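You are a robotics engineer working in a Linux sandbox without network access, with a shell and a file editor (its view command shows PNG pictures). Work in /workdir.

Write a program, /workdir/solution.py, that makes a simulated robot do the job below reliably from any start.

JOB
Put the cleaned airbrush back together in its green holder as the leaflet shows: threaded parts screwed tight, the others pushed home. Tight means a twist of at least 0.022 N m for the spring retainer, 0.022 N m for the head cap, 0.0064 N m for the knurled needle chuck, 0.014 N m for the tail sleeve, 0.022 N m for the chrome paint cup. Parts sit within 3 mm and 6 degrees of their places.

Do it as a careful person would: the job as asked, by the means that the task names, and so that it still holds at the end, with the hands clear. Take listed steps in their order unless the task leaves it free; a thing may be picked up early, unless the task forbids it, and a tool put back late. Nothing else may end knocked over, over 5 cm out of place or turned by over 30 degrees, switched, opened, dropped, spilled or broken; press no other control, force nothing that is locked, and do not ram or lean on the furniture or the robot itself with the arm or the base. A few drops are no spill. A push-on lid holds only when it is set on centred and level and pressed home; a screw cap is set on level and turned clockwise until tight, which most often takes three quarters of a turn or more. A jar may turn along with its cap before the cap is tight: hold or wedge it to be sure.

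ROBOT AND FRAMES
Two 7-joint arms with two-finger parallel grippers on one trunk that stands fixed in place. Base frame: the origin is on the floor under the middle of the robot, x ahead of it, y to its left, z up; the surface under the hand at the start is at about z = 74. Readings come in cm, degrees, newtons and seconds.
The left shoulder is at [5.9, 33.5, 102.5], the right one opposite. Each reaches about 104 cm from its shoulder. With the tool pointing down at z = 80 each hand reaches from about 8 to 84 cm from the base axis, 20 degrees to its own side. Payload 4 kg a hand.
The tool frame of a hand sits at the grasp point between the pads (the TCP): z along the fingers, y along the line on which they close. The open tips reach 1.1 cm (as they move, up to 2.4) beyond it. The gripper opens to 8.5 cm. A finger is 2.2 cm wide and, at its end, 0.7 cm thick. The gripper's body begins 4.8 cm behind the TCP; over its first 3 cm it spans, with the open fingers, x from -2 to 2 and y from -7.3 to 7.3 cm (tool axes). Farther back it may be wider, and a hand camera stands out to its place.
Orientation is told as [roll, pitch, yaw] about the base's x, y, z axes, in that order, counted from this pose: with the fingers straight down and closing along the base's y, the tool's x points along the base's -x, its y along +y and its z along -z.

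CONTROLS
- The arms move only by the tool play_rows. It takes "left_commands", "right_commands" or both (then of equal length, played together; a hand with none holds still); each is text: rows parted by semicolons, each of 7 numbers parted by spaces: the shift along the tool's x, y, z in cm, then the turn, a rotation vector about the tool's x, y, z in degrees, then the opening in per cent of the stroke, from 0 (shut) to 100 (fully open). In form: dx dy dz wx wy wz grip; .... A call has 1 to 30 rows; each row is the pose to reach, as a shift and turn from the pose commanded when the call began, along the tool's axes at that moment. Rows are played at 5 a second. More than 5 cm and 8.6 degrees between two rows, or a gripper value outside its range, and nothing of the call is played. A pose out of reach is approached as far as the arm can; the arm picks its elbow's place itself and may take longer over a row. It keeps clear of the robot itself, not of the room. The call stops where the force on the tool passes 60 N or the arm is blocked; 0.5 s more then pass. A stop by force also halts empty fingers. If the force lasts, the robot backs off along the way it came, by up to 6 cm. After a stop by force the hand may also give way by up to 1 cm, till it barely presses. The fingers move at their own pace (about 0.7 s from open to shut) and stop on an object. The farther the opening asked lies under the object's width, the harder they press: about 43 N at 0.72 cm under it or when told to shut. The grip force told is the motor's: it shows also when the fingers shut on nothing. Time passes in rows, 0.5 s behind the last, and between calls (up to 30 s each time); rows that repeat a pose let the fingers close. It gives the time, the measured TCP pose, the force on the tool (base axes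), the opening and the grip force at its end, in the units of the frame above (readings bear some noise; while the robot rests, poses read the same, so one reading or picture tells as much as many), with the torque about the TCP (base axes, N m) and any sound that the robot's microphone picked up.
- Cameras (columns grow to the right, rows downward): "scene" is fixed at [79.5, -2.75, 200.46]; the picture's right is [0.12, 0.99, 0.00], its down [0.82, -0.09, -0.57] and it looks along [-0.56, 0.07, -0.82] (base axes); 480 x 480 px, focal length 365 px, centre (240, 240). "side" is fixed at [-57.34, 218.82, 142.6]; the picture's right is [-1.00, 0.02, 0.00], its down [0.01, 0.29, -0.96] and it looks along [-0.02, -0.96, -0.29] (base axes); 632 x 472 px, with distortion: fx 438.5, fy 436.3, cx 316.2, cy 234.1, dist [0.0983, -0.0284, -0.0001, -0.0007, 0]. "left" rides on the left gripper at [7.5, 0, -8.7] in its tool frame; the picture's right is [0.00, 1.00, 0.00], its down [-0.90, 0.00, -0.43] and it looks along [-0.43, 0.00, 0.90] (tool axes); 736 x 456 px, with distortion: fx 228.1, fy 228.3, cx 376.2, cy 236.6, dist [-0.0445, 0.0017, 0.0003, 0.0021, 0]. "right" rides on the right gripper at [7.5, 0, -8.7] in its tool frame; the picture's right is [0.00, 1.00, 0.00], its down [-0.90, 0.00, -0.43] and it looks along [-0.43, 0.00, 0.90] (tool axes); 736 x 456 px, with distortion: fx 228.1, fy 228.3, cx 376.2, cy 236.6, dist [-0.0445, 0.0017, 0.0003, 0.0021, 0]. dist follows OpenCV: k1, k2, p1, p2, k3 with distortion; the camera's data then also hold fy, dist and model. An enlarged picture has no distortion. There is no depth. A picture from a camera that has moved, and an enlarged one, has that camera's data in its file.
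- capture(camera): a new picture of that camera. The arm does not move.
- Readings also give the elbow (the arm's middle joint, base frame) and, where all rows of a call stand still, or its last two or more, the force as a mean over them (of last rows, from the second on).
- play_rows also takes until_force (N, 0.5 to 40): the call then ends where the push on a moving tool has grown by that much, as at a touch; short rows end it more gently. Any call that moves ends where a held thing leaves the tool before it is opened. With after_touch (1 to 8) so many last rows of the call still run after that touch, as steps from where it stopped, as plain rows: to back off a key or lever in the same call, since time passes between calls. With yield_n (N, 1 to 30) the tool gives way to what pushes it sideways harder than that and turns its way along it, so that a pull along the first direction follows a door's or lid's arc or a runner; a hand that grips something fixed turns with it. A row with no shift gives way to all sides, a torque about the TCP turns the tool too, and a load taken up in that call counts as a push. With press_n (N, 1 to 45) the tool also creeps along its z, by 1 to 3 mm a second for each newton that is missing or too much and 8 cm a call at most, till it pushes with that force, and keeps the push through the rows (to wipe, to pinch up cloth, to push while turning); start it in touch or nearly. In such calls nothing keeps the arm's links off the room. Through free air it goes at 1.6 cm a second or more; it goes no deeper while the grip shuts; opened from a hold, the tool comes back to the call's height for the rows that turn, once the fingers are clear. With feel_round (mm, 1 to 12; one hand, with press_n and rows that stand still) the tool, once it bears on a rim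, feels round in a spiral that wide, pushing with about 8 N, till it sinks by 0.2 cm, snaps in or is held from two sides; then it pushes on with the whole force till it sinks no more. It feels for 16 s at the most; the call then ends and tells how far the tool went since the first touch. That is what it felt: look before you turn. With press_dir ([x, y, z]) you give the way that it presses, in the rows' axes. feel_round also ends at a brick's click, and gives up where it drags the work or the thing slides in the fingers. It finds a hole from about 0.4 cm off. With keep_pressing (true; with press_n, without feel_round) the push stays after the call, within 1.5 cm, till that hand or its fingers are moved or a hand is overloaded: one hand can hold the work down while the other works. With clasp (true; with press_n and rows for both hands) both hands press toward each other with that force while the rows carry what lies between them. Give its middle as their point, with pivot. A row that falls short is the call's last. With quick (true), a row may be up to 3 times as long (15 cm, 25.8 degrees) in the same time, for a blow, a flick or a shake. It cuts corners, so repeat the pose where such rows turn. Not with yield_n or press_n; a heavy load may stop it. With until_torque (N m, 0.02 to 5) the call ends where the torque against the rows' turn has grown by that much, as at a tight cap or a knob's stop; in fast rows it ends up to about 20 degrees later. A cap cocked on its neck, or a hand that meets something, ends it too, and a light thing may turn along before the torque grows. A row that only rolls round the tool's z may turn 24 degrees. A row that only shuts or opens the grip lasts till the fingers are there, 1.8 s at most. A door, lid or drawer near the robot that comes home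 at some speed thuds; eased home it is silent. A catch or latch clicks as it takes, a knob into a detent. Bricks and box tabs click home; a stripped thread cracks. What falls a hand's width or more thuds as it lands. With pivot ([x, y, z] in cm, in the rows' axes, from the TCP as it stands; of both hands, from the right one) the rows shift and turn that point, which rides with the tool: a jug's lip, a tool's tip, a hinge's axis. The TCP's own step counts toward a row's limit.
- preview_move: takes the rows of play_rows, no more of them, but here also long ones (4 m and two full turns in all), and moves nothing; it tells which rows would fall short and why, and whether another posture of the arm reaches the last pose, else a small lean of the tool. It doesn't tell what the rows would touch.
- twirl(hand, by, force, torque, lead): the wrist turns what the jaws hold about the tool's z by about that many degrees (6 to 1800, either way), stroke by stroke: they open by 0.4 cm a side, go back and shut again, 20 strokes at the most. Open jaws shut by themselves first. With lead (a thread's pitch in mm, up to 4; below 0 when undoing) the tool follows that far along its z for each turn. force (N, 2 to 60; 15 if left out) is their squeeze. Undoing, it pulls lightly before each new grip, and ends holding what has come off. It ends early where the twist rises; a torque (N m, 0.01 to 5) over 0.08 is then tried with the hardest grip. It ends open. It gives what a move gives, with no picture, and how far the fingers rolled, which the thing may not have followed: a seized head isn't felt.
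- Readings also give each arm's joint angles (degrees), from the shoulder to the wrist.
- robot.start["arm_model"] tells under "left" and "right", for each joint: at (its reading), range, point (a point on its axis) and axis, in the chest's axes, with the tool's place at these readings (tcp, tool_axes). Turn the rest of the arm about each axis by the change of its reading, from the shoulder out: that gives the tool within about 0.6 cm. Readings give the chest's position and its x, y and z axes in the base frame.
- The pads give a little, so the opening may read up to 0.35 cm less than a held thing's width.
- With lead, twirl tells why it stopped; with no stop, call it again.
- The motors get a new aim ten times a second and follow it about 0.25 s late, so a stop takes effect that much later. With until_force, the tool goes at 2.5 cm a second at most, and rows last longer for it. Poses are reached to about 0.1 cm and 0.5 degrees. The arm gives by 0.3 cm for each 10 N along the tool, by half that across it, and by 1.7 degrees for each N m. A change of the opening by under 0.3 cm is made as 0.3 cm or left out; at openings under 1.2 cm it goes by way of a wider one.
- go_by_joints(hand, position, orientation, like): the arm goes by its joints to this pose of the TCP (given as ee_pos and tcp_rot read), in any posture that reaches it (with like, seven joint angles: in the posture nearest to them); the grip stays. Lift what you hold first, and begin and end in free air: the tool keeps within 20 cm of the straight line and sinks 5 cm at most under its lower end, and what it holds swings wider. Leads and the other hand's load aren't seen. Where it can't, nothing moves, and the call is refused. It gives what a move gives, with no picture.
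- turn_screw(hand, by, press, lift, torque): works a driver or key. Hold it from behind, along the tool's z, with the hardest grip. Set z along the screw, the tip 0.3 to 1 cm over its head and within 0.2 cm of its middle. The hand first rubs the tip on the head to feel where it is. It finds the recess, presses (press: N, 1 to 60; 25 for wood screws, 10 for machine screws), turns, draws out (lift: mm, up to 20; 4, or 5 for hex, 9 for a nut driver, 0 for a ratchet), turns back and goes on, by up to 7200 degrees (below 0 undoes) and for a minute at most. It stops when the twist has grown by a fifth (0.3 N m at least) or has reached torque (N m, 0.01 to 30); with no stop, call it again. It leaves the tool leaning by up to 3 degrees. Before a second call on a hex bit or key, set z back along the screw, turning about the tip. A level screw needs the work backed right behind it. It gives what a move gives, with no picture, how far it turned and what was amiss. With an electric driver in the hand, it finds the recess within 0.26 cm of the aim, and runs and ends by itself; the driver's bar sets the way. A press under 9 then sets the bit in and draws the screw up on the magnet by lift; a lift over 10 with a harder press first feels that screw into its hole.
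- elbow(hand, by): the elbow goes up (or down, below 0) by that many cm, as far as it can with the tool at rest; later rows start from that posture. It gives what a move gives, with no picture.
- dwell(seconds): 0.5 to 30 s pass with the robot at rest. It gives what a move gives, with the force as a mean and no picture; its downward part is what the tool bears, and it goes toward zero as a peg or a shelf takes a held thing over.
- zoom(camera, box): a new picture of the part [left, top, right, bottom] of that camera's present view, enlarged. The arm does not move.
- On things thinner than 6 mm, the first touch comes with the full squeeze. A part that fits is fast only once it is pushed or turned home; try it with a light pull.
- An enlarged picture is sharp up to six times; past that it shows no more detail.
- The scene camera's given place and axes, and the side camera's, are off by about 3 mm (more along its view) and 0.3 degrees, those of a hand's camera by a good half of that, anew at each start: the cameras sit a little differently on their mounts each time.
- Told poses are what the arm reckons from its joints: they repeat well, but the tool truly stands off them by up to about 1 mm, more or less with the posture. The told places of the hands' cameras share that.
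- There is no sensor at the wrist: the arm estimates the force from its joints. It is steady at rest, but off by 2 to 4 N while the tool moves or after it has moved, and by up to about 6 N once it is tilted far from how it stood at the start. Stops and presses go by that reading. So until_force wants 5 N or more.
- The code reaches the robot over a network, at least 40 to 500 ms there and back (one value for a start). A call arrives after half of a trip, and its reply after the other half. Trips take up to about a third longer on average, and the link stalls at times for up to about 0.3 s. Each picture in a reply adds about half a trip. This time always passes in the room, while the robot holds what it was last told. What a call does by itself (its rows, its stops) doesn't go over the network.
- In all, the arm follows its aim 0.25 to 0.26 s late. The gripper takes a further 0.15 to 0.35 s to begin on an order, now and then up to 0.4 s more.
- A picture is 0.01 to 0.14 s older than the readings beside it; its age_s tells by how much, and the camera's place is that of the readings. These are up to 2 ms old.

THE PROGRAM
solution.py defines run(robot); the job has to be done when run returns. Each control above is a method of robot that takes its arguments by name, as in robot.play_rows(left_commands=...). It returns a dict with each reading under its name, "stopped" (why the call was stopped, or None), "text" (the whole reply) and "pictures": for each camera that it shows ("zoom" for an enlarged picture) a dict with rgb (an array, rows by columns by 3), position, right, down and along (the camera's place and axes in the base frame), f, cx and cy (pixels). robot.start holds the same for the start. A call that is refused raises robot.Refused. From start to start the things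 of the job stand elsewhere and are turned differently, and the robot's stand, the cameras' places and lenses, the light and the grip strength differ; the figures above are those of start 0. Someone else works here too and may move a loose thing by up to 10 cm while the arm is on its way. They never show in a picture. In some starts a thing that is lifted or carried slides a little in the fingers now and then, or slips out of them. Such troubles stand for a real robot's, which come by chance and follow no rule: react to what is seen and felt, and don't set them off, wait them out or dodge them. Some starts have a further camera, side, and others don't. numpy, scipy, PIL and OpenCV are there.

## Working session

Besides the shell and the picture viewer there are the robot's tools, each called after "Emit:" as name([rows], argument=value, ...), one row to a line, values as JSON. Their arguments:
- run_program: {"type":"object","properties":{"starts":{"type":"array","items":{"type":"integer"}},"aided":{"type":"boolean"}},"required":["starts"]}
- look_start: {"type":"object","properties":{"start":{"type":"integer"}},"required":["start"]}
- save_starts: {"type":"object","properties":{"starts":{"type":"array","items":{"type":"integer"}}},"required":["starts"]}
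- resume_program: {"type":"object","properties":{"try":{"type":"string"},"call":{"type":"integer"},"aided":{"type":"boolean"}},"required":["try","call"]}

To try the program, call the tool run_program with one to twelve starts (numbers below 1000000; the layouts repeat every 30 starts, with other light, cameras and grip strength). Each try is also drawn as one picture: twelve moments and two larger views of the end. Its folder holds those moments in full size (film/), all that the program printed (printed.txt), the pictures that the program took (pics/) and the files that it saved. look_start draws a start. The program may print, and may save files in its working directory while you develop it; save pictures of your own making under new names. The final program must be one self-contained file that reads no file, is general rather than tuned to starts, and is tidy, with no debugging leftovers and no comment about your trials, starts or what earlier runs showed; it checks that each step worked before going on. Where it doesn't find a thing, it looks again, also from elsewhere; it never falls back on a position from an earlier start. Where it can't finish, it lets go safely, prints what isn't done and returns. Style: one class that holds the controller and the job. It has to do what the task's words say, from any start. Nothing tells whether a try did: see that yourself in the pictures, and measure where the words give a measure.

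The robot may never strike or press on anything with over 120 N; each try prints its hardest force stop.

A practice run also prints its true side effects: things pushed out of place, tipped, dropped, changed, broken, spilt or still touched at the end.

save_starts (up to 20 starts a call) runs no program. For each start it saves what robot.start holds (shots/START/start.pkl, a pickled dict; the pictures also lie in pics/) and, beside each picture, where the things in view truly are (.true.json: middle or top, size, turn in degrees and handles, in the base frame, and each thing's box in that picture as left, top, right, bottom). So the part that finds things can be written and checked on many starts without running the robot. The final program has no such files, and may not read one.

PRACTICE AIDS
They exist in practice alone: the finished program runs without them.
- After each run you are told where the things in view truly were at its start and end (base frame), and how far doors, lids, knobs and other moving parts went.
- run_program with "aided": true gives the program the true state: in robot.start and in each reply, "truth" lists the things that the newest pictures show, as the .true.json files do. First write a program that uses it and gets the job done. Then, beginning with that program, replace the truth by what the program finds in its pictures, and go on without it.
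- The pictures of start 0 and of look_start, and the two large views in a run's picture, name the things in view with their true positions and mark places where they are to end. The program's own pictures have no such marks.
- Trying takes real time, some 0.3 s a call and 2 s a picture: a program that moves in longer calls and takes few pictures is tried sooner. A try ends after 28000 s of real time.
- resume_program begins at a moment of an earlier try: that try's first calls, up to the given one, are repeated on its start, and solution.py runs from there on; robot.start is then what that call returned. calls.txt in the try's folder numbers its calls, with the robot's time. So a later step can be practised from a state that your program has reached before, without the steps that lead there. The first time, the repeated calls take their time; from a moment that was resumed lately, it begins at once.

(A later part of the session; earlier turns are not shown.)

```bash
cd /workdir; cat src/40_handling.py src/50_holder.py
```

```text
    # ------------------------------------------------------------------ handling
    # A grip is a pose of the tool together with the width that the fingers meet there.

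    def obstacles(self, hand, without):
        other = OTHER[hand]
        near = self.steadying == other or self.held(other) == without
        hand_there = placed(fingers(self.width(other)) + HAND_BODY, *self.pose(other)) if near else []
        return skin(self.scenery(without) + hand_there, 0.4)

    def room(self, obstacles, place, axes, opening):
        """How far a hand at this pose stays from things, from what they stand on and from the leaflet."""
        local = (obstacles - place) @ axes
        gaps = [np.linalg.norm(np.maximum(np.abs(local - piece["at"]) - piece["half"], 0), axis=1).min()
                for piece in fingers(opening) + HAND_BODY]
        corners = place + BODY_CORNERS @ axes.T
        u, _, height = self.board_place(corners).T
        return min(*gaps, (corners[:, 2] - self.ground(corners)).min(), (LEAFLET_FOOT + LEAFLET_LEAN * height - u).min())

    @staticmethod
    def opening_for(width):
        return min(STROKE, max(1.5, width + 1.1))

    def best_grip(self, hands, name, grips, then=lambda hand, place, axes: 0):
        """The hand and the grip with the most room and the easiest postures; then gives the cost of what follows."""
        options = []
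        for hand in hands:
            obstacles = self.obstacles(hand, name)
            for grip in grips:
                place, axes, width = grip
                room = min(self.room(obstacles, place - axes[:, 2] * back, axes, self.opening_for(width)) for back in (0, 2, 4))
                if room > 0.15:
                    cost = self.best_posture(hand, place, axes)[0] + self.best_posture(hand, place + 12 * Z, axes)[0]
                    cost += 6 * max(0, 1.2 - room) + (1 + axes[2, 2]) * 10
                    if cost < np.inf:
                        options.append((cost + then(hand, place, axes), hand, grip))
        cost, hand, grip = min(options, key=lambda option: option[0], default=(np.inf, None, None))
        return (hand, grip) if cost < np.inf else (None, None)

    def stands_up(self, name):
        return angle_between(self.loose[name][1][:, 2], Z) < 30

    def grips_from_behind(self, name, height):
        at, axes = self.loose[name]
        back, width = axes[:, 2], girth(name, height + 0.15, height + 5)
        return [(at + back * (height + tip_reach(width)), turn(back, spin) @ frame(-back, -X), width) for spin in range(0, 360, 15)]

    def grips_across(self, name, reach):
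        """Grips from above on a part that lies, with the pads reaching that far from its leading end."""
        at, axes = self.loose[name]
        back, width = axes[:, 2], girth(name, reach - 2.2, reach)
        end = at + back * reach
        if back[2] < -0.85:
            return [(end - back * tip_reach(width), turn(back, spin) @ frame(back, -X), width) for spin in range(0, 360, 15)]
        side, grips = unit(np.cross(Z, back)), []
        for lean in (0, -15, 15, -30, 30):
            z = turn(side, lean) @ -Z
            x = frame(z, back)[:, 0]
            tip = end - 1.1 * x + 0.9 * z
            corners = tip + lattice(np.array([1.1 * x, (self.opening_for(width) / 2 + 0.7) * side]), (1, 1))
            tip += z * max(0, (self.ground(corners) - 0.15 + min(0.2, width / 5) - corners[:, 2]).max()) / z[2]
            if abs(z @ back) < 0.65 and (tip - end + 0.3 * back) @ z > min(0.4, width / 2):
                grips += [(tip - z * tip_reach(width), frame(z, sign * x), width) for sign in (1, -1)]
        return grips

    def look_round(self, hand, point, swing=38, times=6):
        """Two pictures of a point, with the hand rolled to either side."""
        axes, views = self.aim[hand][1], []
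        rolled = SIDE[hand] * self.joints(hand)[6]
        middle = np.clip(rolled, swing - 160, 160 - swing) - rolled
        for roll in (middle - swing, middle + swing):
            self.move(hand, axes=axes @ turn(Z, roll), rest=2)
            views.append(self.look(hand, point, times))
        self.move(hand, axes=axes)
        return views

    def locate(self, name, views, near=None, closely=False):
        """Renews a thing's pose from close views; it counts as lost if they don't show it."""
        at, axes = self.loose[name]
        views = self.among(views, at, self.scenery(name))
        if name == "needle" and near is not None:
            views = [dict(view, near=(near, 3.0)) for view in views]
        if name in ("holder", "barrel"):
            shifts, turns = [X, Y, 0.35 * Z], [4 * Z]
        elif name in STANDS and self.on_stand(name):
            shifts, turns = [0.8 * X, 0.8 * Y, 0.35 * Z], []
        else:
            shifts, turns = [0.8 * X, 0.8 * Y, 0.6 * Z], across(axes[:, 2], 14)
            views = self.without_borders(views)
        if closely:
            shifts, turns = across(views[0]["tools"][views[0]["hand"]][1][:, 2], 0.3), []
        at, axes, score = self.fit(views, self.model(name), at, axes, shifts, turns)
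        if score < CLEAR[name] * (0.7 if closely else 1):
            del self.loose[name]
            raise Trouble(f"the {name} is not where it was")
        if name in PARTS and angle_between(axes[:, 2], Z) < 5:
            at, axes = at + (axes[:, 2] - Z) * length_of(name) / 2, UPRIGHT
        self.loose[name] = at, axes

    def close_in(self, hand, name, grip, grips):
        """Looks at a thing from two sides, puts the open fingers round it and looks again. Gives the grip's width."""
        place, axes, width = grip
        tips = place + axes[:, 2] * tip_reach(width)
        outside = skin(placed(self.model(name), *self.loose[name]))
        hover = place - axes[:, 2] * (((tips - outside) @ axes[:, 2]).max() + 2.0)
        self.reach(hand, hover - axes[:, 2] * 5 * (axes[2, 2] > -0.5), axes)
        self.move(hand, hover, opening=self.opening_for(width), step=1.5)
        middle = tips if name == "needle" else (outside.min(axis=0) + outside.max(axis=0)) / 2
        times = 6 if name in PARTS else 3
        self.locate(name, self.look_round(hand, middle, times=times), tips)

        def renewed():
            return min(grips(), key=lambda option: np.linalg.norm(option[1] - axes), default=grip)

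        place, axes, width = renewed()
        self.move(hand, place + axes[:, 2] * ((hover - place) @ axes[:, 2]), axes, rest=1)
        self.settle(hand, place, axes, within=0.1, step=0.8)
        self.locate(name, [self.look(hand, middle, times)], tips, closely=True)
        place, axes, width = renewed()
        self.settle(hand, place, axes)
        return width

    def squeeze(self, hand, name, width):
        self.move(hand, opening=0, rest=2)
        found = self.width(hand)
        if not 0.8 * width - 0.03 < found < width + 0.15:
            self.set_opening(hand, self.opening_for(width))
            raise Trouble(f"the fingers meet {found:.2f} cm on the {name}, not {width:.2f}")

    def grasp(self, hand, name, grip, grips):
        self.release_barrel(hand)
        self.squeeze(hand, name, self.close_in(hand, name, grip, grips))
        at, axes = within(self.pose(hand), self.loose.pop(name))
        self.holding[hand] = name, (at * [1, name == "barrel", 1], axes), self.width(hand)

    def lift(self, hand, height, step=0.3):
        self.shift(hand, height * Z, step=step, rest=1)
        self.check_hold(hand)

    def check_hold(self, hand):
        name, _, width = self.holding[hand]
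        if self.width(hand) < 0.5 * width:
            self.holding[hand] = None
            raise Trouble(f"the {name} has left the fingers")

    def make_way(self, hand, point):
        """Takes the other hand out of the way of this one."""
        other = OTHER[hand]
        if self.steadying != other or np.linalg.norm((self.aim[other][0] - point)[:2]) < 22:
            self.step_aside(other)

    def let_go(self, hand, back):
        """Opens the fingers and draws the hand back along itself."""
        self.set_opening(hand, self.opening_for(self.width(hand)))
        self.holding[hand] = None
        self.shift(hand, -back * self.aim[hand][1][:, 2], step=0.8)

    def swing_to(self, hand, place, degrees=0.0):
        """Carries a thing level to a place, turning it about the upright by that much."""
        start, axes = self.aim[hand]
        count = int(max(np.linalg.norm(place - start) / 1.2, abs(degrees) / 6)) + 1
        shares = np.arange(1, count + 1) / count
        self.play(hand, [(start + (place - start) * share, turn(Z, degrees * share) @ axes) for share in shares])
        self.check_hold(hand)

    def moved_to(self, name, pose, spot, degrees=0.0):
        """A thing's pose once it is turned that far about the upright and rests with its middle at a spot of the board."""
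        axes = turn(Z, degrees) @ pose[1]
        points = skin(MODELS[name]) @ axes.T
        middle = (points.min(axis=0) + points.max(axis=0)) / 2
        return self.on_board(*spot) - [*middle[:2], points[:, 2].min()], axes

    def free_spots(self, name, spots):
        others = self.board_place(skin(self.scenery(name)))[:, :2]
        return [spot for spot in spots if np.linalg.norm(others - spot, axis=1).min() > 4.5]

    def carry(self, name, grips, spots, degrees=lambda axes: 0.0):
        """Moves a thing to the first of these spots that one hand reaches; degrees gives its turn from its axes."""
        for spot in spots:
            def then(hand, place, axes):
                pose = self.loose[name]
                end = joined(self.moved_to(name, pose, spot, degrees(pose[1])), within(pose, (place, axes)))
                return self.best_posture(hand, *end)[0] + abs(heading(end[1][:, 0]) - heading(axes[:, 0])) / 60

            hand, grip = self.best_grip([hand for hand in HANDS if not self.held(hand)], name, grips(), then)
            if hand:
                break
        else:
            raise Trouble(f"no hand can move the {name}")
        self.step_aside(OTHER[hand])
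        self.grasp(hand, name, grip, grips)
        self.put_down(hand, spot, degrees(self.held_pose(hand)[1]))

    def put_down(self, hand, spot, degrees=0.0):
        """Takes what a hand holds across the board and then along it, just clear of things, and sets it down."""
        name, (start, axes), pose = self.held(hand), self.aim[hand], self.held_pose(hand)
        goal = self.moved_to(name, pose, spot, degrees)
        end, end_axes = joined(goal, undone(self.holding[hand][1]))
        turning = heading(end_axes[:, 0]) - heading(axes[:, 0]) if degrees else 0
        corner = self.on_board(self.board_place(end)[0], self.board_place(start)[1])[:2]
        path = np.r_[np.linspace(start[:2], corner, 20), np.linspace(corner, end[:2], 20)]
        others = skin(self.scenery(name))
        near = spatial.distance.cdist(others[:, :2], path).min(axis=1) < np.where(name == "holder", 4.3, 5.5)
        near |= np.linalg.norm(others[:, :2] - corner, axis=1) < 7.2
        height = max(start[2], end[2] + others[near, 2].max(initial=BOARD_TOP) - BOARD_TOP + 1.0)
        self.lift(hand, height - start[2])
        self.swing_to(hand, np.r_[corner, height])
        self.swing_to(hand, np.r_[corner, height], turning)
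        self.swing_to(hand, np.r_[end[:2], height])
        self.move(hand, end + 0.6 * Z, step=0.6, rest=1)
        self.move(hand, end - 0.3 * Z, step=0.1, until_force=7)
        self.loose[name] = np.r_[self.held_pose(hand)[0][:2], goal[0][2]], goal[1]
        self.let_go(hand, 7 if name == "holder" else 4)

    def put_elsewhere(self, name, spots):
        def grips():
            if self.stands_up(name):
                return self.grips_from_behind(name, GRIPS[name][0])
            return self.grips_across(name, 3.6 if name == "cup" else GRIPS[name][1])

        self.carry(name, grips, self.free_spots(name, spots))

    def hand_over(self, giver):
        """Holds a part out by its front, and the other hand takes it from behind."""
        taker, (name, held, _) = OTHER[giver], self.holding[giver]
        height = max(FIRST_NEEDLE_GRIP if name == "needle" else GRIPS[name][0], GRIPS[name][1] + 0.1 if name != "lid" else 0)
        back, options = SIDE[taker] * Y, []
        obstacles = skin(self.scenery(), 0.4)
        for above in (13, 17, 22):
            for roll in range(0, 360, 30):
                at = self.on_board(-2, 0, above)
                give = joined((at, turn(back, roll) @ frame(back, Z)), undone(held))
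                both = np.r_[obstacles, skin(placed(HAND_BODY, *give), 0.4)]
                for sign in (1, -1):
                    take = at + back * (height + 2.4), frame(-back, sign * give[1][:, 1])
                    rooms = [self.room(obstacles, *give, 3), *(self.room(both, take[0] + back * step, take[1], 3) for step in (0, 5, 10))]
                    if min(rooms) > 1.2:
                        cost = self.best_posture(giver, *give)[0] + self.best_posture(taker, *take, 40)[0] + above / 4
                        options.append((cost, give, take))
        cost, give, take = min(options, key=lambda option: option[0], default=(np.inf, None, None))
        if cost == np.inf:
            raise Trouble(f"the hands can't pass the {name}")
        self.step_aside(taker)
        self.reach(giver, *give)
        self.check_hold(giver)
        self.loose[name] = self.held_pose(giver)

        def grips():
            place, axes, width = self.grips_from_behind(name, height)[0]
            return [(place, frame(axes[:, 2], take[1][:, 0]), width)]

        self.grasp(taker, name, grips()[0], grips)
        self.let_go(giver, 4)
        self.shift(taker, 4 * back, step=1.0)
        self.check_hold(taker)
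        self.step_aside(giver)

    def take(self, name, hands):
        """Gets a part into one of these hands, held from behind. Gives that hand."""
        if self.stands_up(name):
            pickers = hands

            def grips():
                return self.grips_from_behind(name, FIRST_NEEDLE_GRIP if name == "needle" else GRIPS[name][0])
        else:
            pickers = [OTHER[hand] for hand in hands]

            def grips():
                return self.grips_across(name, GRIPS[name][1])

        hand, grip = self.best_grip(pickers, name, grips())
        if not hand:
            self.put_elsewhere(name, SPARE_PLACES)
            raise Trouble(f"the {name} had to be moved first")
        self.make_way(hand, grip[0])
        self.grasp(hand, name, grip, grips)
        upright = pickers is hands
        self.lift(hand, 5.5 if name == "needle" else 2.0, 0.25)
        if upright:
            return hand
        self.hand_over(hand)
        return OTHER[hand]

    # ------------------------------------------------------ the holder and barrel

    def clear_the_way(self):
        """Sets the cup and its lid aside if they lie where the holder or the hands have to go."""
        for name in ("cup", "lid"):
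            if name not in self.loose:
                continue
            at, axes = self.loose[name]
            u, v, _ = self.board_place(at + axes[:, 2] * length_of(name) / 2)
            to_stands = min(np.hypot(u - place[0], v - place[1]) for place, *_ in STANDS.values())
            if u < -3.0 or abs(v) < 10 or to_stands < 4.5:
                self.put_elsewhere(name, PARKING)

    def move_holder(self, spot, front):
        """Carries the holder by its socket to a spot of the board, till it stands there with its front that way."""
        def degrees(axes):
            return (heading(front) - heading(axes[:, 1]) + 180) % 360 - 180

        def grips():
            at, axes = self.loose["holder"]
            return [(at + axes @ [0, 0.3, 6.2], frame(-Z, sign * axes[:, 1]), 2.0) for sign in (1, -1)]

        at, axes = self.loose["holder"]
        if np.linalg.norm(at - self.on_board(*spot)) > 1.0 or abs(degrees(axes)) > 2.5:
            self.carry("holder", grips, [spot], degrees)

    def grips_on_barrel(self, leans):
        """Grips on the ends of the lying barrel, with the hand leaning over its top."""
        at, axes = self.loose["barrel"]
        grips = []
        for lean in np.radians(leans):
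            z = -np.cos(lean) * Z - np.sin(lean) * axes[:, 2]
            x = frame(z, -axes[:, 2])[:, 0]
            tip = at + 0.8 * axes[:, 1] + 0.4 * z + x * 1.2 * np.sin(lean)
            grips += [(tip - z * tip_reach(7.6), frame(z, sign * x), 7.6) for sign in (1, -1)]
        return grips

    def barrel_seat(self, above=0.0):
        return joined(self.loose["holder"], ((BARREL_HEIGHT + above) * Z, UPRIGHT))

    def take_barrel(self):
        """Turns the holder to suit the nearer hand, which then takes the lying barrel by its ends."""
        at, axes = self.loose["barrel"]
        hand = "left" if at[1] > 0 else "right"
        self.move_holder(LOADING_PLACE, -X * SIDE[hand] * np.sign(axes[2, 0]))

        def grips():
            return self.grips_on_barrel([40, 35, 30, 25])

        def then(hand, place, axes):
            end = joined(self.barrel_seat(), within(self.loose["barrel"], (place, axes)))
            room = self.room(self.obstacles(hand, "barrel"), *end, 7.6)
            return self.best_posture(hand, *end)[0] + 20 * (1 + end[1][2, 2]) + (np.inf if room < 0.2 else 0)

        grip = self.best_grip([hand], "barrel", grips(), then)[1]
        if not grip:
            self.carry("barrel", lambda: self.grips_on_barrel([0]), [BARREL_PLACE], lambda axes: -heading(axes[:, 2]))
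            raise Trouble("the barrel had to be turned first")
        self.step_aside(OTHER[hand], 24)
        self.grasp(hand, "barrel", grip, grips)
        self.lift(hand, 2.0)
        return hand

    def seat_barrel(self):
        """Turns the barrel's stem down and lowers it into the holder's socket."""
        hand = self.hand_with("barrel") or self.take_barrel()

        def tool(above):
            return joined(self.barrel_seat(above), undone(self.holding[hand][1]))

        def views():
            at = self.barrel_seat()[0]
            return [self.look(hand, at + Z, 2.5), self.look(OTHER[hand], at, 5)]

        self.step_aside(OTHER[hand], 24)
        self.reach(hand, *tool(7))
        self.move(hand, *tool(4), step=0.8, rest=2)
        self.check_hold(hand)
        seen, carried = views(), placed(BARREL, *self.held_pose(hand), False)
        self.locate("holder", self.among(seen, self.barrel_seat()[0], carried))
        holder = placed(HOLDER, *self.loose["holder"])
        seen = [self.agreeing(view, holder, carried) for view in seen]
        self.measure_held(hand, self.among(seen, self.barrel_seat()[0], holder), [0.9 * X, 0.9 * Z], [20 * Y])
        self.settle(hand, *tool(2.2), step=0.5)
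        self.shift(hand, -0.2 * Z, step=0.1, rest=1)
        self.shift(hand, -2.3 * Z, step=0.1, until_force=6)
        if self.held_pose(hand)[0][2] > self.barrel_seat(0.6)[0][2]:
            raise Trouble("the barrel doesn't go into the holder")
        self.let_go(hand, 4)
        at, axes = self.barrel_seat()
        seen = [self.agreeing(view, holder, placed(BARREL, at, axes, False)) for view in views()]
        found, found_axes, score = self.fit(self.among(seen, at, holder), BARREL, at, axes, 0.5 * axes.T, 6 * axes.T[:2])
        if score < 0.7 * CLEAR["barrel"] or found[2] > at[2] + 0.35:
            raise Trouble("the barrel doesn't sit in the holder")
        self.barrel = found, found_axes

    def steady_barrel(self, hand):
        """Holds the barrel from above, with the camera looking at the end where the other hand works."""
        if self.steadying == hand:
            return

        def grips():
            at, axes = self.loose["holder"]
            return [(at + axes @ [0, 0.5, BARREL_HEIGHT + 1.85], frame(-Z, -SIDE[hand] * axes[:, 1]), 1.3)]

        self.squeeze(hand, "barrel", self.close_in(hand, "holder", grips()[0], grips))
        self.steadying = hand
        axes = self.pose(hand)[1]
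        self.barrel = self.barrel_seat()[0], frame(Z, np.cross(-SIDE[hand] * axes[:, 0], Z))

    def release_barrel(self, hand):
        if self.steadying == hand:
            self.steadying = None
            self.let_go(hand, 5)

    def watch(self, hand, name):
        """Brings a hand's camera to where it sees an upright seat from the side."""
        self.release_barrel(hand)
        at, axes = self.loose["holder"]
        way = SIDE[hand] * axes[:, 1]
        place = at + axes @ SEATS[name][0] * [1, 1, 0] + 10.5 * way + 10.3 * Z
        self.reach(hand, place + 4 * way, frame(-way, Z))
        self.locate("holder", [self.look(hand, at + 5 * Z, 4)])
        self.barrel = self.barrel_seat()
        self.move(hand, place, step=2.0, rest=1)
```

```bash
cd /workdir; cat src/60_parts.py src/70_job.py
```

```text
    # ------------------------------------------------------------ fitting a part

    def agreeing(self, view, model, hiding=()):
        """The view, shifted so that it shows a model just where that is taken to be."""
        middle = view["near"][0] if "near" in view else np.mean([piece["at"] for piece in model], axis=0)
        seen = dict(view, hiding=view["hiding"] + list(hiding))
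        at, _, score = self.fit([seen], placed(model, -middle), middle, UPRIGHT, across(middle - view["place"], 0.55))
        if score < 0.25:
            raise Trouble("a camera doesn't show the airbrush clearly")
        return dict(view, place=view["place"] + middle - at)

    def measure_held(self, hand, views, shifts, turns):
        """Renews how a thing sits in the fingers."""
        name, pose, width = self.holding[hand]
        local = []
        for view in views:
            back = undone(view["tools"][hand])
            place, axes = joined(back, (view["place"], view["axes"]))
            local.append({key: value for key, value in view.items() if key != "near"}
                         | dict(place=place, axes=axes, hiding=placed(view["hiding"], *back)))
        at, axes, score = self.fit(local, MODELS[name], *pose, shifts, turns)
        if name in PARTS and np.radians(angle_between(axes[:, 2], -Z)) * length_of(name) < 0.08:
            at, axes, _ = self.fit(local, MODELS[name], at, frame(-Z, X), np.eye(3) * 0.15)
        if score < 0.7 * CLEAR[name]:
            raise Trouble(f"the {name} doesn't show in the fingers")
        self.holding[hand] = name, (at, axes), width

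    def seat_pose(self, name, short=0.0):
        return joined(self.barrel, self.seat(name, short))

    def working_axes(self, hand, name):
        out = self.seat_pose(name)[1][:, 2]
        return frame(-out, Z if out[2] < 0.5 else turn(Z, 15 * SIDE[hand]) @ self.barrel[1][:, 1] * SIDE[hand])

    def tool_for(self, hand, name, short, roll=0.0):
        """The pose of the tool that holds a part in line with its seat, that far short of it."""
        at, axes = self.holding[hand][1]
        tool = self.working_axes(hand, name) @ turn(Z, roll) @ frame(-axes[:, 2], X).T
        return self.seat_pose(name, short)[0] - tool @ at, tool

    def held_short(self, hand, name):
        at, axes = self.seat_pose(name)
        return (self.held_pose(hand)[0] - at) @ axes[:, 2]

    def approach_seat(self, hand, place, axes):
        back = -axes[:, 2]
        level = back[2] < 0.5
        self.reach(hand, place + (4 * back + 3 * Z) * level, axes, 45)
        self.move(hand, place, step=1.2)

    def line_up(self, hand, name):
        """Holds a part before its seat and measures both with the two hands' cameras."""
        depth, gap = SEATS[name][2], 1.3 if name == "needle" else 2.0
        self.approach_seat(hand, *self.tool_for(hand, name, depth + gap))
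        self.check_hold(hand)
        mouth, between = self.seat_pose(name, depth)[0], self.seat_pose(name, depth + gap / 2)[0]
        own, watched = [], []
        for roll in (-38, 38):
            self.move(hand, *self.tool_for(hand, name, depth + gap, roll), rest=2)
            carried = placed(PARTS[name], *self.held_pose(hand), False)
            for views, camera, times in ((own, hand, 6), (watched, OTHER[hand], 4.5 if self.steadying else 6)):
                view = self.among([self.look(camera, between, times)], mouth, placed(HOLDER, *self.loose["holder"]))[0]
                views.append((dict(view, near=(mouth, 3.2)), carried))
        at, axes, score = self.fit([dict(view, hiding=view["hiding"] + carried) for view, carried in own],
                                   self.airbrush(), *self.barrel, np.eye(3) * 0.5)
        if score < 0.3:
            raise Trouble(f"the seat of the {name} doesn't show")
        self.barrel = at, axes
        target = placed(self.airbrush(), at, axes)
        views = [view for view, _ in own[:1]] + [self.agreeing(view, target, carried) for view, carried in watched]
        self.measure_held(hand, self.among(views, mouth, target), [0.7 * X, 0.15 * Y, 0.8 * Z], [min(14, 40 / length_of(name)) * Y, X])

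    def creep(self, hand, name, goal, limit, free):
        """Moves a part in, step by step, till it is only that short or pushes that hard. Gives its push."""
        out = self.seat_pose(name)[1][:, 2]
        push = (self.force(hand) - free) @ out
        sliding = True
        while push < limit and (ahead := self.held_short(hand, name) - goal) > 0.04:
            if sliding and push < 2 and 0.5 < ahead < SEATS[name][2] - goal - 0.3:
                sliding = not self.shift(hand, -out * (ahead - 0.15), step=0.08, until_force=5)
            self.shift(hand, -out * min(0.25 if sliding else 0.15, ahead + 0.03, 0.06 + (limit - push) * 0.035), step=0.1, rest=2)
            push = (self.force(hand) - free) @ out
            if "leant on" in self.now["text"]:
                raise Trouble(f"the {hand} arm touches something")
        return push

    def nearest_in_this_grip(self, hand, name):
        """How short of its seat a part stands when the finger tips reach the barrel."""
        return GRIPS[name][0] - 0.12 - (self.holding[hand][1][0][2] - tip_reach(self.width(hand)))

    def enter(self, hand, name):
        """Slides a part in most of the way; where it catches on a rim, tries a little to each side."""
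        depth = SEATS[name][2]
        goal = max(0.3, self.nearest_in_this_grip(hand, name) + 0.2)
        out = self.seat_pose(name)[1][:, 2]
        self.settle(hand, *self.tool_for(hand, name, depth + 0.55), within=0.035, step=0.5)
        self.shift(hand, -0.25 * out, step=0.1, rest=3)
        free, line = self.force(hand), self.aim[hand][0]
        sides = across(out)
        tries = [(radius * np.array([np.cos(t), np.sin(t)])) @ sides for radius, count in ((0.09, 6), (0.18, 10))
                 for t in np.arange(count) * 2 * np.pi / count]
        for offset in tries:
            if self.creep(hand, name, goal, 5, free) < 5 or self.held_short(hand, name) < goal + 0.12:
                self.short[name] = self.held_short(hand, name)
                return free
            place = self.aim[hand][0] + 0.4 * out
            self.move(hand, place, step=0.2)
            self.move(hand, line + out * ((place - line) @ out) + offset, rest=2)
        self.move(hand, *self.tool_for(hand, name, depth + 1.5), step=0.3)
        raise Trouble(f"the {name} doesn't go in")

    def push_home(self, hand, name, free):
        """Pushes a part till it snaps in, wringing it a little as the push grows."""
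        nearest = self.nearest_in_this_grip(hand, name)
        if nearest > 0.1:
            self.creep(hand, name, nearest + 0.2, 12, free)
            return False
        if name == "spring":
            self.creep(hand, name, 0.0, 4, free)
            return True
        heard = len(self.sounds)
        for limit in (9, 12, 15, 19, 24, 30):
            push = self.creep(hand, name, -0.25, limit, free)
            place, axes = self.aim[hand]
            if len(self.sounds) == heard:
                self.play(hand, [(place, axes @ turn(Z, roll)) for roll in (8, 8, 0, -8, -8, 0) * 2 + (0, 0)])
            if len(self.sounds) > heard or push < limit:
                break
        self.shift(hand, -axes[:, 2] * 0.03 * push, rest=1)
        return len(self.sounds) > heard

    def screw_tight(self, hand, name, free):
        """Turns a part in strokes of the fingers till its twist has twice risen to what it needs."""
        self.creep(hand, name, 0.0, 4, free)
        axes, stops = self.working_axes(hand, name), 0
        self.holding[hand] = None
        self.move(hand, self.pose(hand)[0], opening=self.width(hand) + 0.8)
        for _ in range(28):
            self.move(hand, axes=axes @ turn(Z, -40))
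            text = self.call("twirl", hand=hand, by=80, force=12, torque=TWISTS[name], lead=0.7)["text"]
            self.aim[hand], self.opening[hand] = self.pose(hand), self.width(hand)
            stops = stops + 1 if "twist at the wrist rose" in text else 0
            if stops == 2:
                break
        self.move(hand, axes=axes)
        return stops == 2

    def measure_short(self, hand, name):
        """Measures how far a part stands short of its seat; it counts as lost if it isn't there."""
        at, axes = self.seat_pose(name, self.short[name])
        point = at + axes[:, 2] * min(length_of(name), max(length_of(name) - 1.5, 1.0))
        rest = placed(self.airbrush(without=name), *self.barrel)
        views = [self.look(hand, point), self.look(OTHER[hand], point, 4.5 if self.steadying else 6)]
        views = self.among(views, point, placed(HOLDER, *self.loose["holder"]))
        views = [self.agreeing(view, rest, placed(PARTS[name], at, axes, False)) for view in views]
        found, _, score = self.fit(self.among(views, point, rest), PARTS[name], at, axes, [0.7 * axes[:, 2], *across(axes[:, 2], 0.1)])
        if score < 0.6 * CLEAR[name]:
            del self.short[name]
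            raise Trouble(f"the {name} isn't on the barrel")
        self.short[name] += (found - at) @ axes[:, 2]

    def grip_again(self, hand, name):
        """Takes a part that is on the barrel by its usual grip."""
        at, axes = self.seat_pose(name, self.short[name])
        width = girth(name, GRIPS[name][0] + 0.15, 20)
        place, tool = at + axes[:, 2] * (GRIPS[name][0] + tip_reach(width)), self.working_axes(hand, name)
        self.set_opening(hand, self.opening_for(width))
        self.settle(hand, place, tool, step=0.5)
        free = self.force(hand)
        self.squeeze(hand, name, width)
        self.holding[hand] = name, within(self.pose(hand), (at, axes)), self.width(hand)
        return free

    def fit_part(self, name):
        out = SEATS[name][1]
        hands = HANDS if out[2] else ["left" if out[1] > 0 else "right"]
        hand = self.hand_with(name) or (hands[-1] if name in self.short else self.take(name, hands))
        self.rise(hand)
        if np.linalg.norm((self.aim[hand][0] - self.barrel_seat()[0])[:2]) < 22 and self.steadying != OTHER[hand]:
            self.step_aside(hand, 34 if hand == "left" else 10)
        if out[2]:
            self.watch(OTHER[hand], name)
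        else:
            self.steady_barrel(OTHER[hand])
        if name not in self.short:
            self.line_up(hand, name)
            free = self.enter(hand, name)
        for _ in range(5):
            if not self.held(hand):
                free = self.grip_again(hand, name)
            home = (self.screw_tight if name in TWISTS else self.push_home)(hand, name, free)
            self.short[name] = max(0.0, self.held_short(hand, name)) if self.held(hand) else 0.0
            rear = self.seat_pose(name, self.short[name] + length_of(name))[0]
            tips = self.aim[hand][0] + self.aim[hand][1][:, 2] * 2.4
            self.let_go(hand, (tips - rear) @ self.aim[hand][1][:, 2] + 1.2)
            self.measure_short(hand, name)
            if home and abs(self.short[name]) < 0.25:
                self.shift(hand, -3 * self.aim[hand][1][:, 2], step=1.5)
                return
        raise Trouble(f"the {name} doesn't go home")

    # ------------------------------------------------------------------- the job

    def get_ready(self):
        self.bend_wrists_back()
        self.find_board()
        self.calibrate_cameras()

    def set_up(self):
        """Finds what is missing, puts the barrel into the holder and brings that to where the hands work."""
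        missing = [name for name in MODELS if name not in self.loose and name not in self.short and not self.hand_with(name)
                   and not (name == "barrel" and self.barrel)]
        if missing:
            self.find(*missing)
        self.clear_the_way()
        if not self.barrel:
            self.seat_barrel()
        self.move_holder(WORK_PLACE, turn(Z, WORK_SKEW) @ self.board[1][:, 1])

    def back_off(self, hand, keep):
        """Draws a hand back from its work. It keeps what it carries if that is asked and it is still there."""
        name = self.held(hand)
        if name and self.width(hand) < 0.5 * self.holding[hand][2]:
            self.holding[hand] = name = None
        if name in self.short or name == "holder" or (not name and self.width(hand) < 0.05):
            self.let_go(hand, 0)
        place, axes = self.aim[hand]
        if place[2] < self.clear_height(hand, axes) - 1:
            self.shift(hand, 5 * (Z if name == "barrel" else -axes[:, 2]), step=0.5)
        self.rise(hand)
        if self.held(hand) and not keep:
            spots = self.free_spots(name, [BARREL_PLACE] if name == "barrel" else SPARE_PLACES)
            self.step_aside(OTHER[hand])
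            self.reach(hand, self.on_board(*(spots + SPARE_PLACES)[0], 19), TOOL_DOWN)
            self.put_down(hand, (spots + SPARE_PLACES)[0])
            del self.loose[name]

    def recover(self, keep):
        for hand in HANDS:
            if self.steadying != hand:
                try:
                    self.back_off(hand, keep)
                except Trouble as trouble:
                    print(f"While backing off: {trouble}.")

    def attempt(self, *steps):
        """Takes these steps; after a trouble it backs off and begins them again, every third time with empty hands."""
        for count in range(1, ATTEMPTS + 1):
            try:
                for step in steps:
                    step()
                return
            except Trouble as trouble:
                print(f"Trouble: {trouble}.")
                self.recover(keep=count % 3 > 0 and count < ATTEMPTS)
        raise Trouble("no attempts are left")

    def work(self):
        try:
            if not self.board:
                self.attempt(self.get_ready)
            for name in SEATS:
                if name not in self.done:
                    self.attempt(self.set_up, lambda: self.fit_part(name))
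                    self.done.append(name)
            print("The airbrush is together in its holder.")
        except Trouble:
            left = ["barrel"] * (not self.barrel) + [name for name in SEATS if name not in self.done]
            print(f"Not fitted: {', '.join(left)}.")
        for hand in HANDS:
            self.release_barrel(hand)
        self.recover(keep=False)
```

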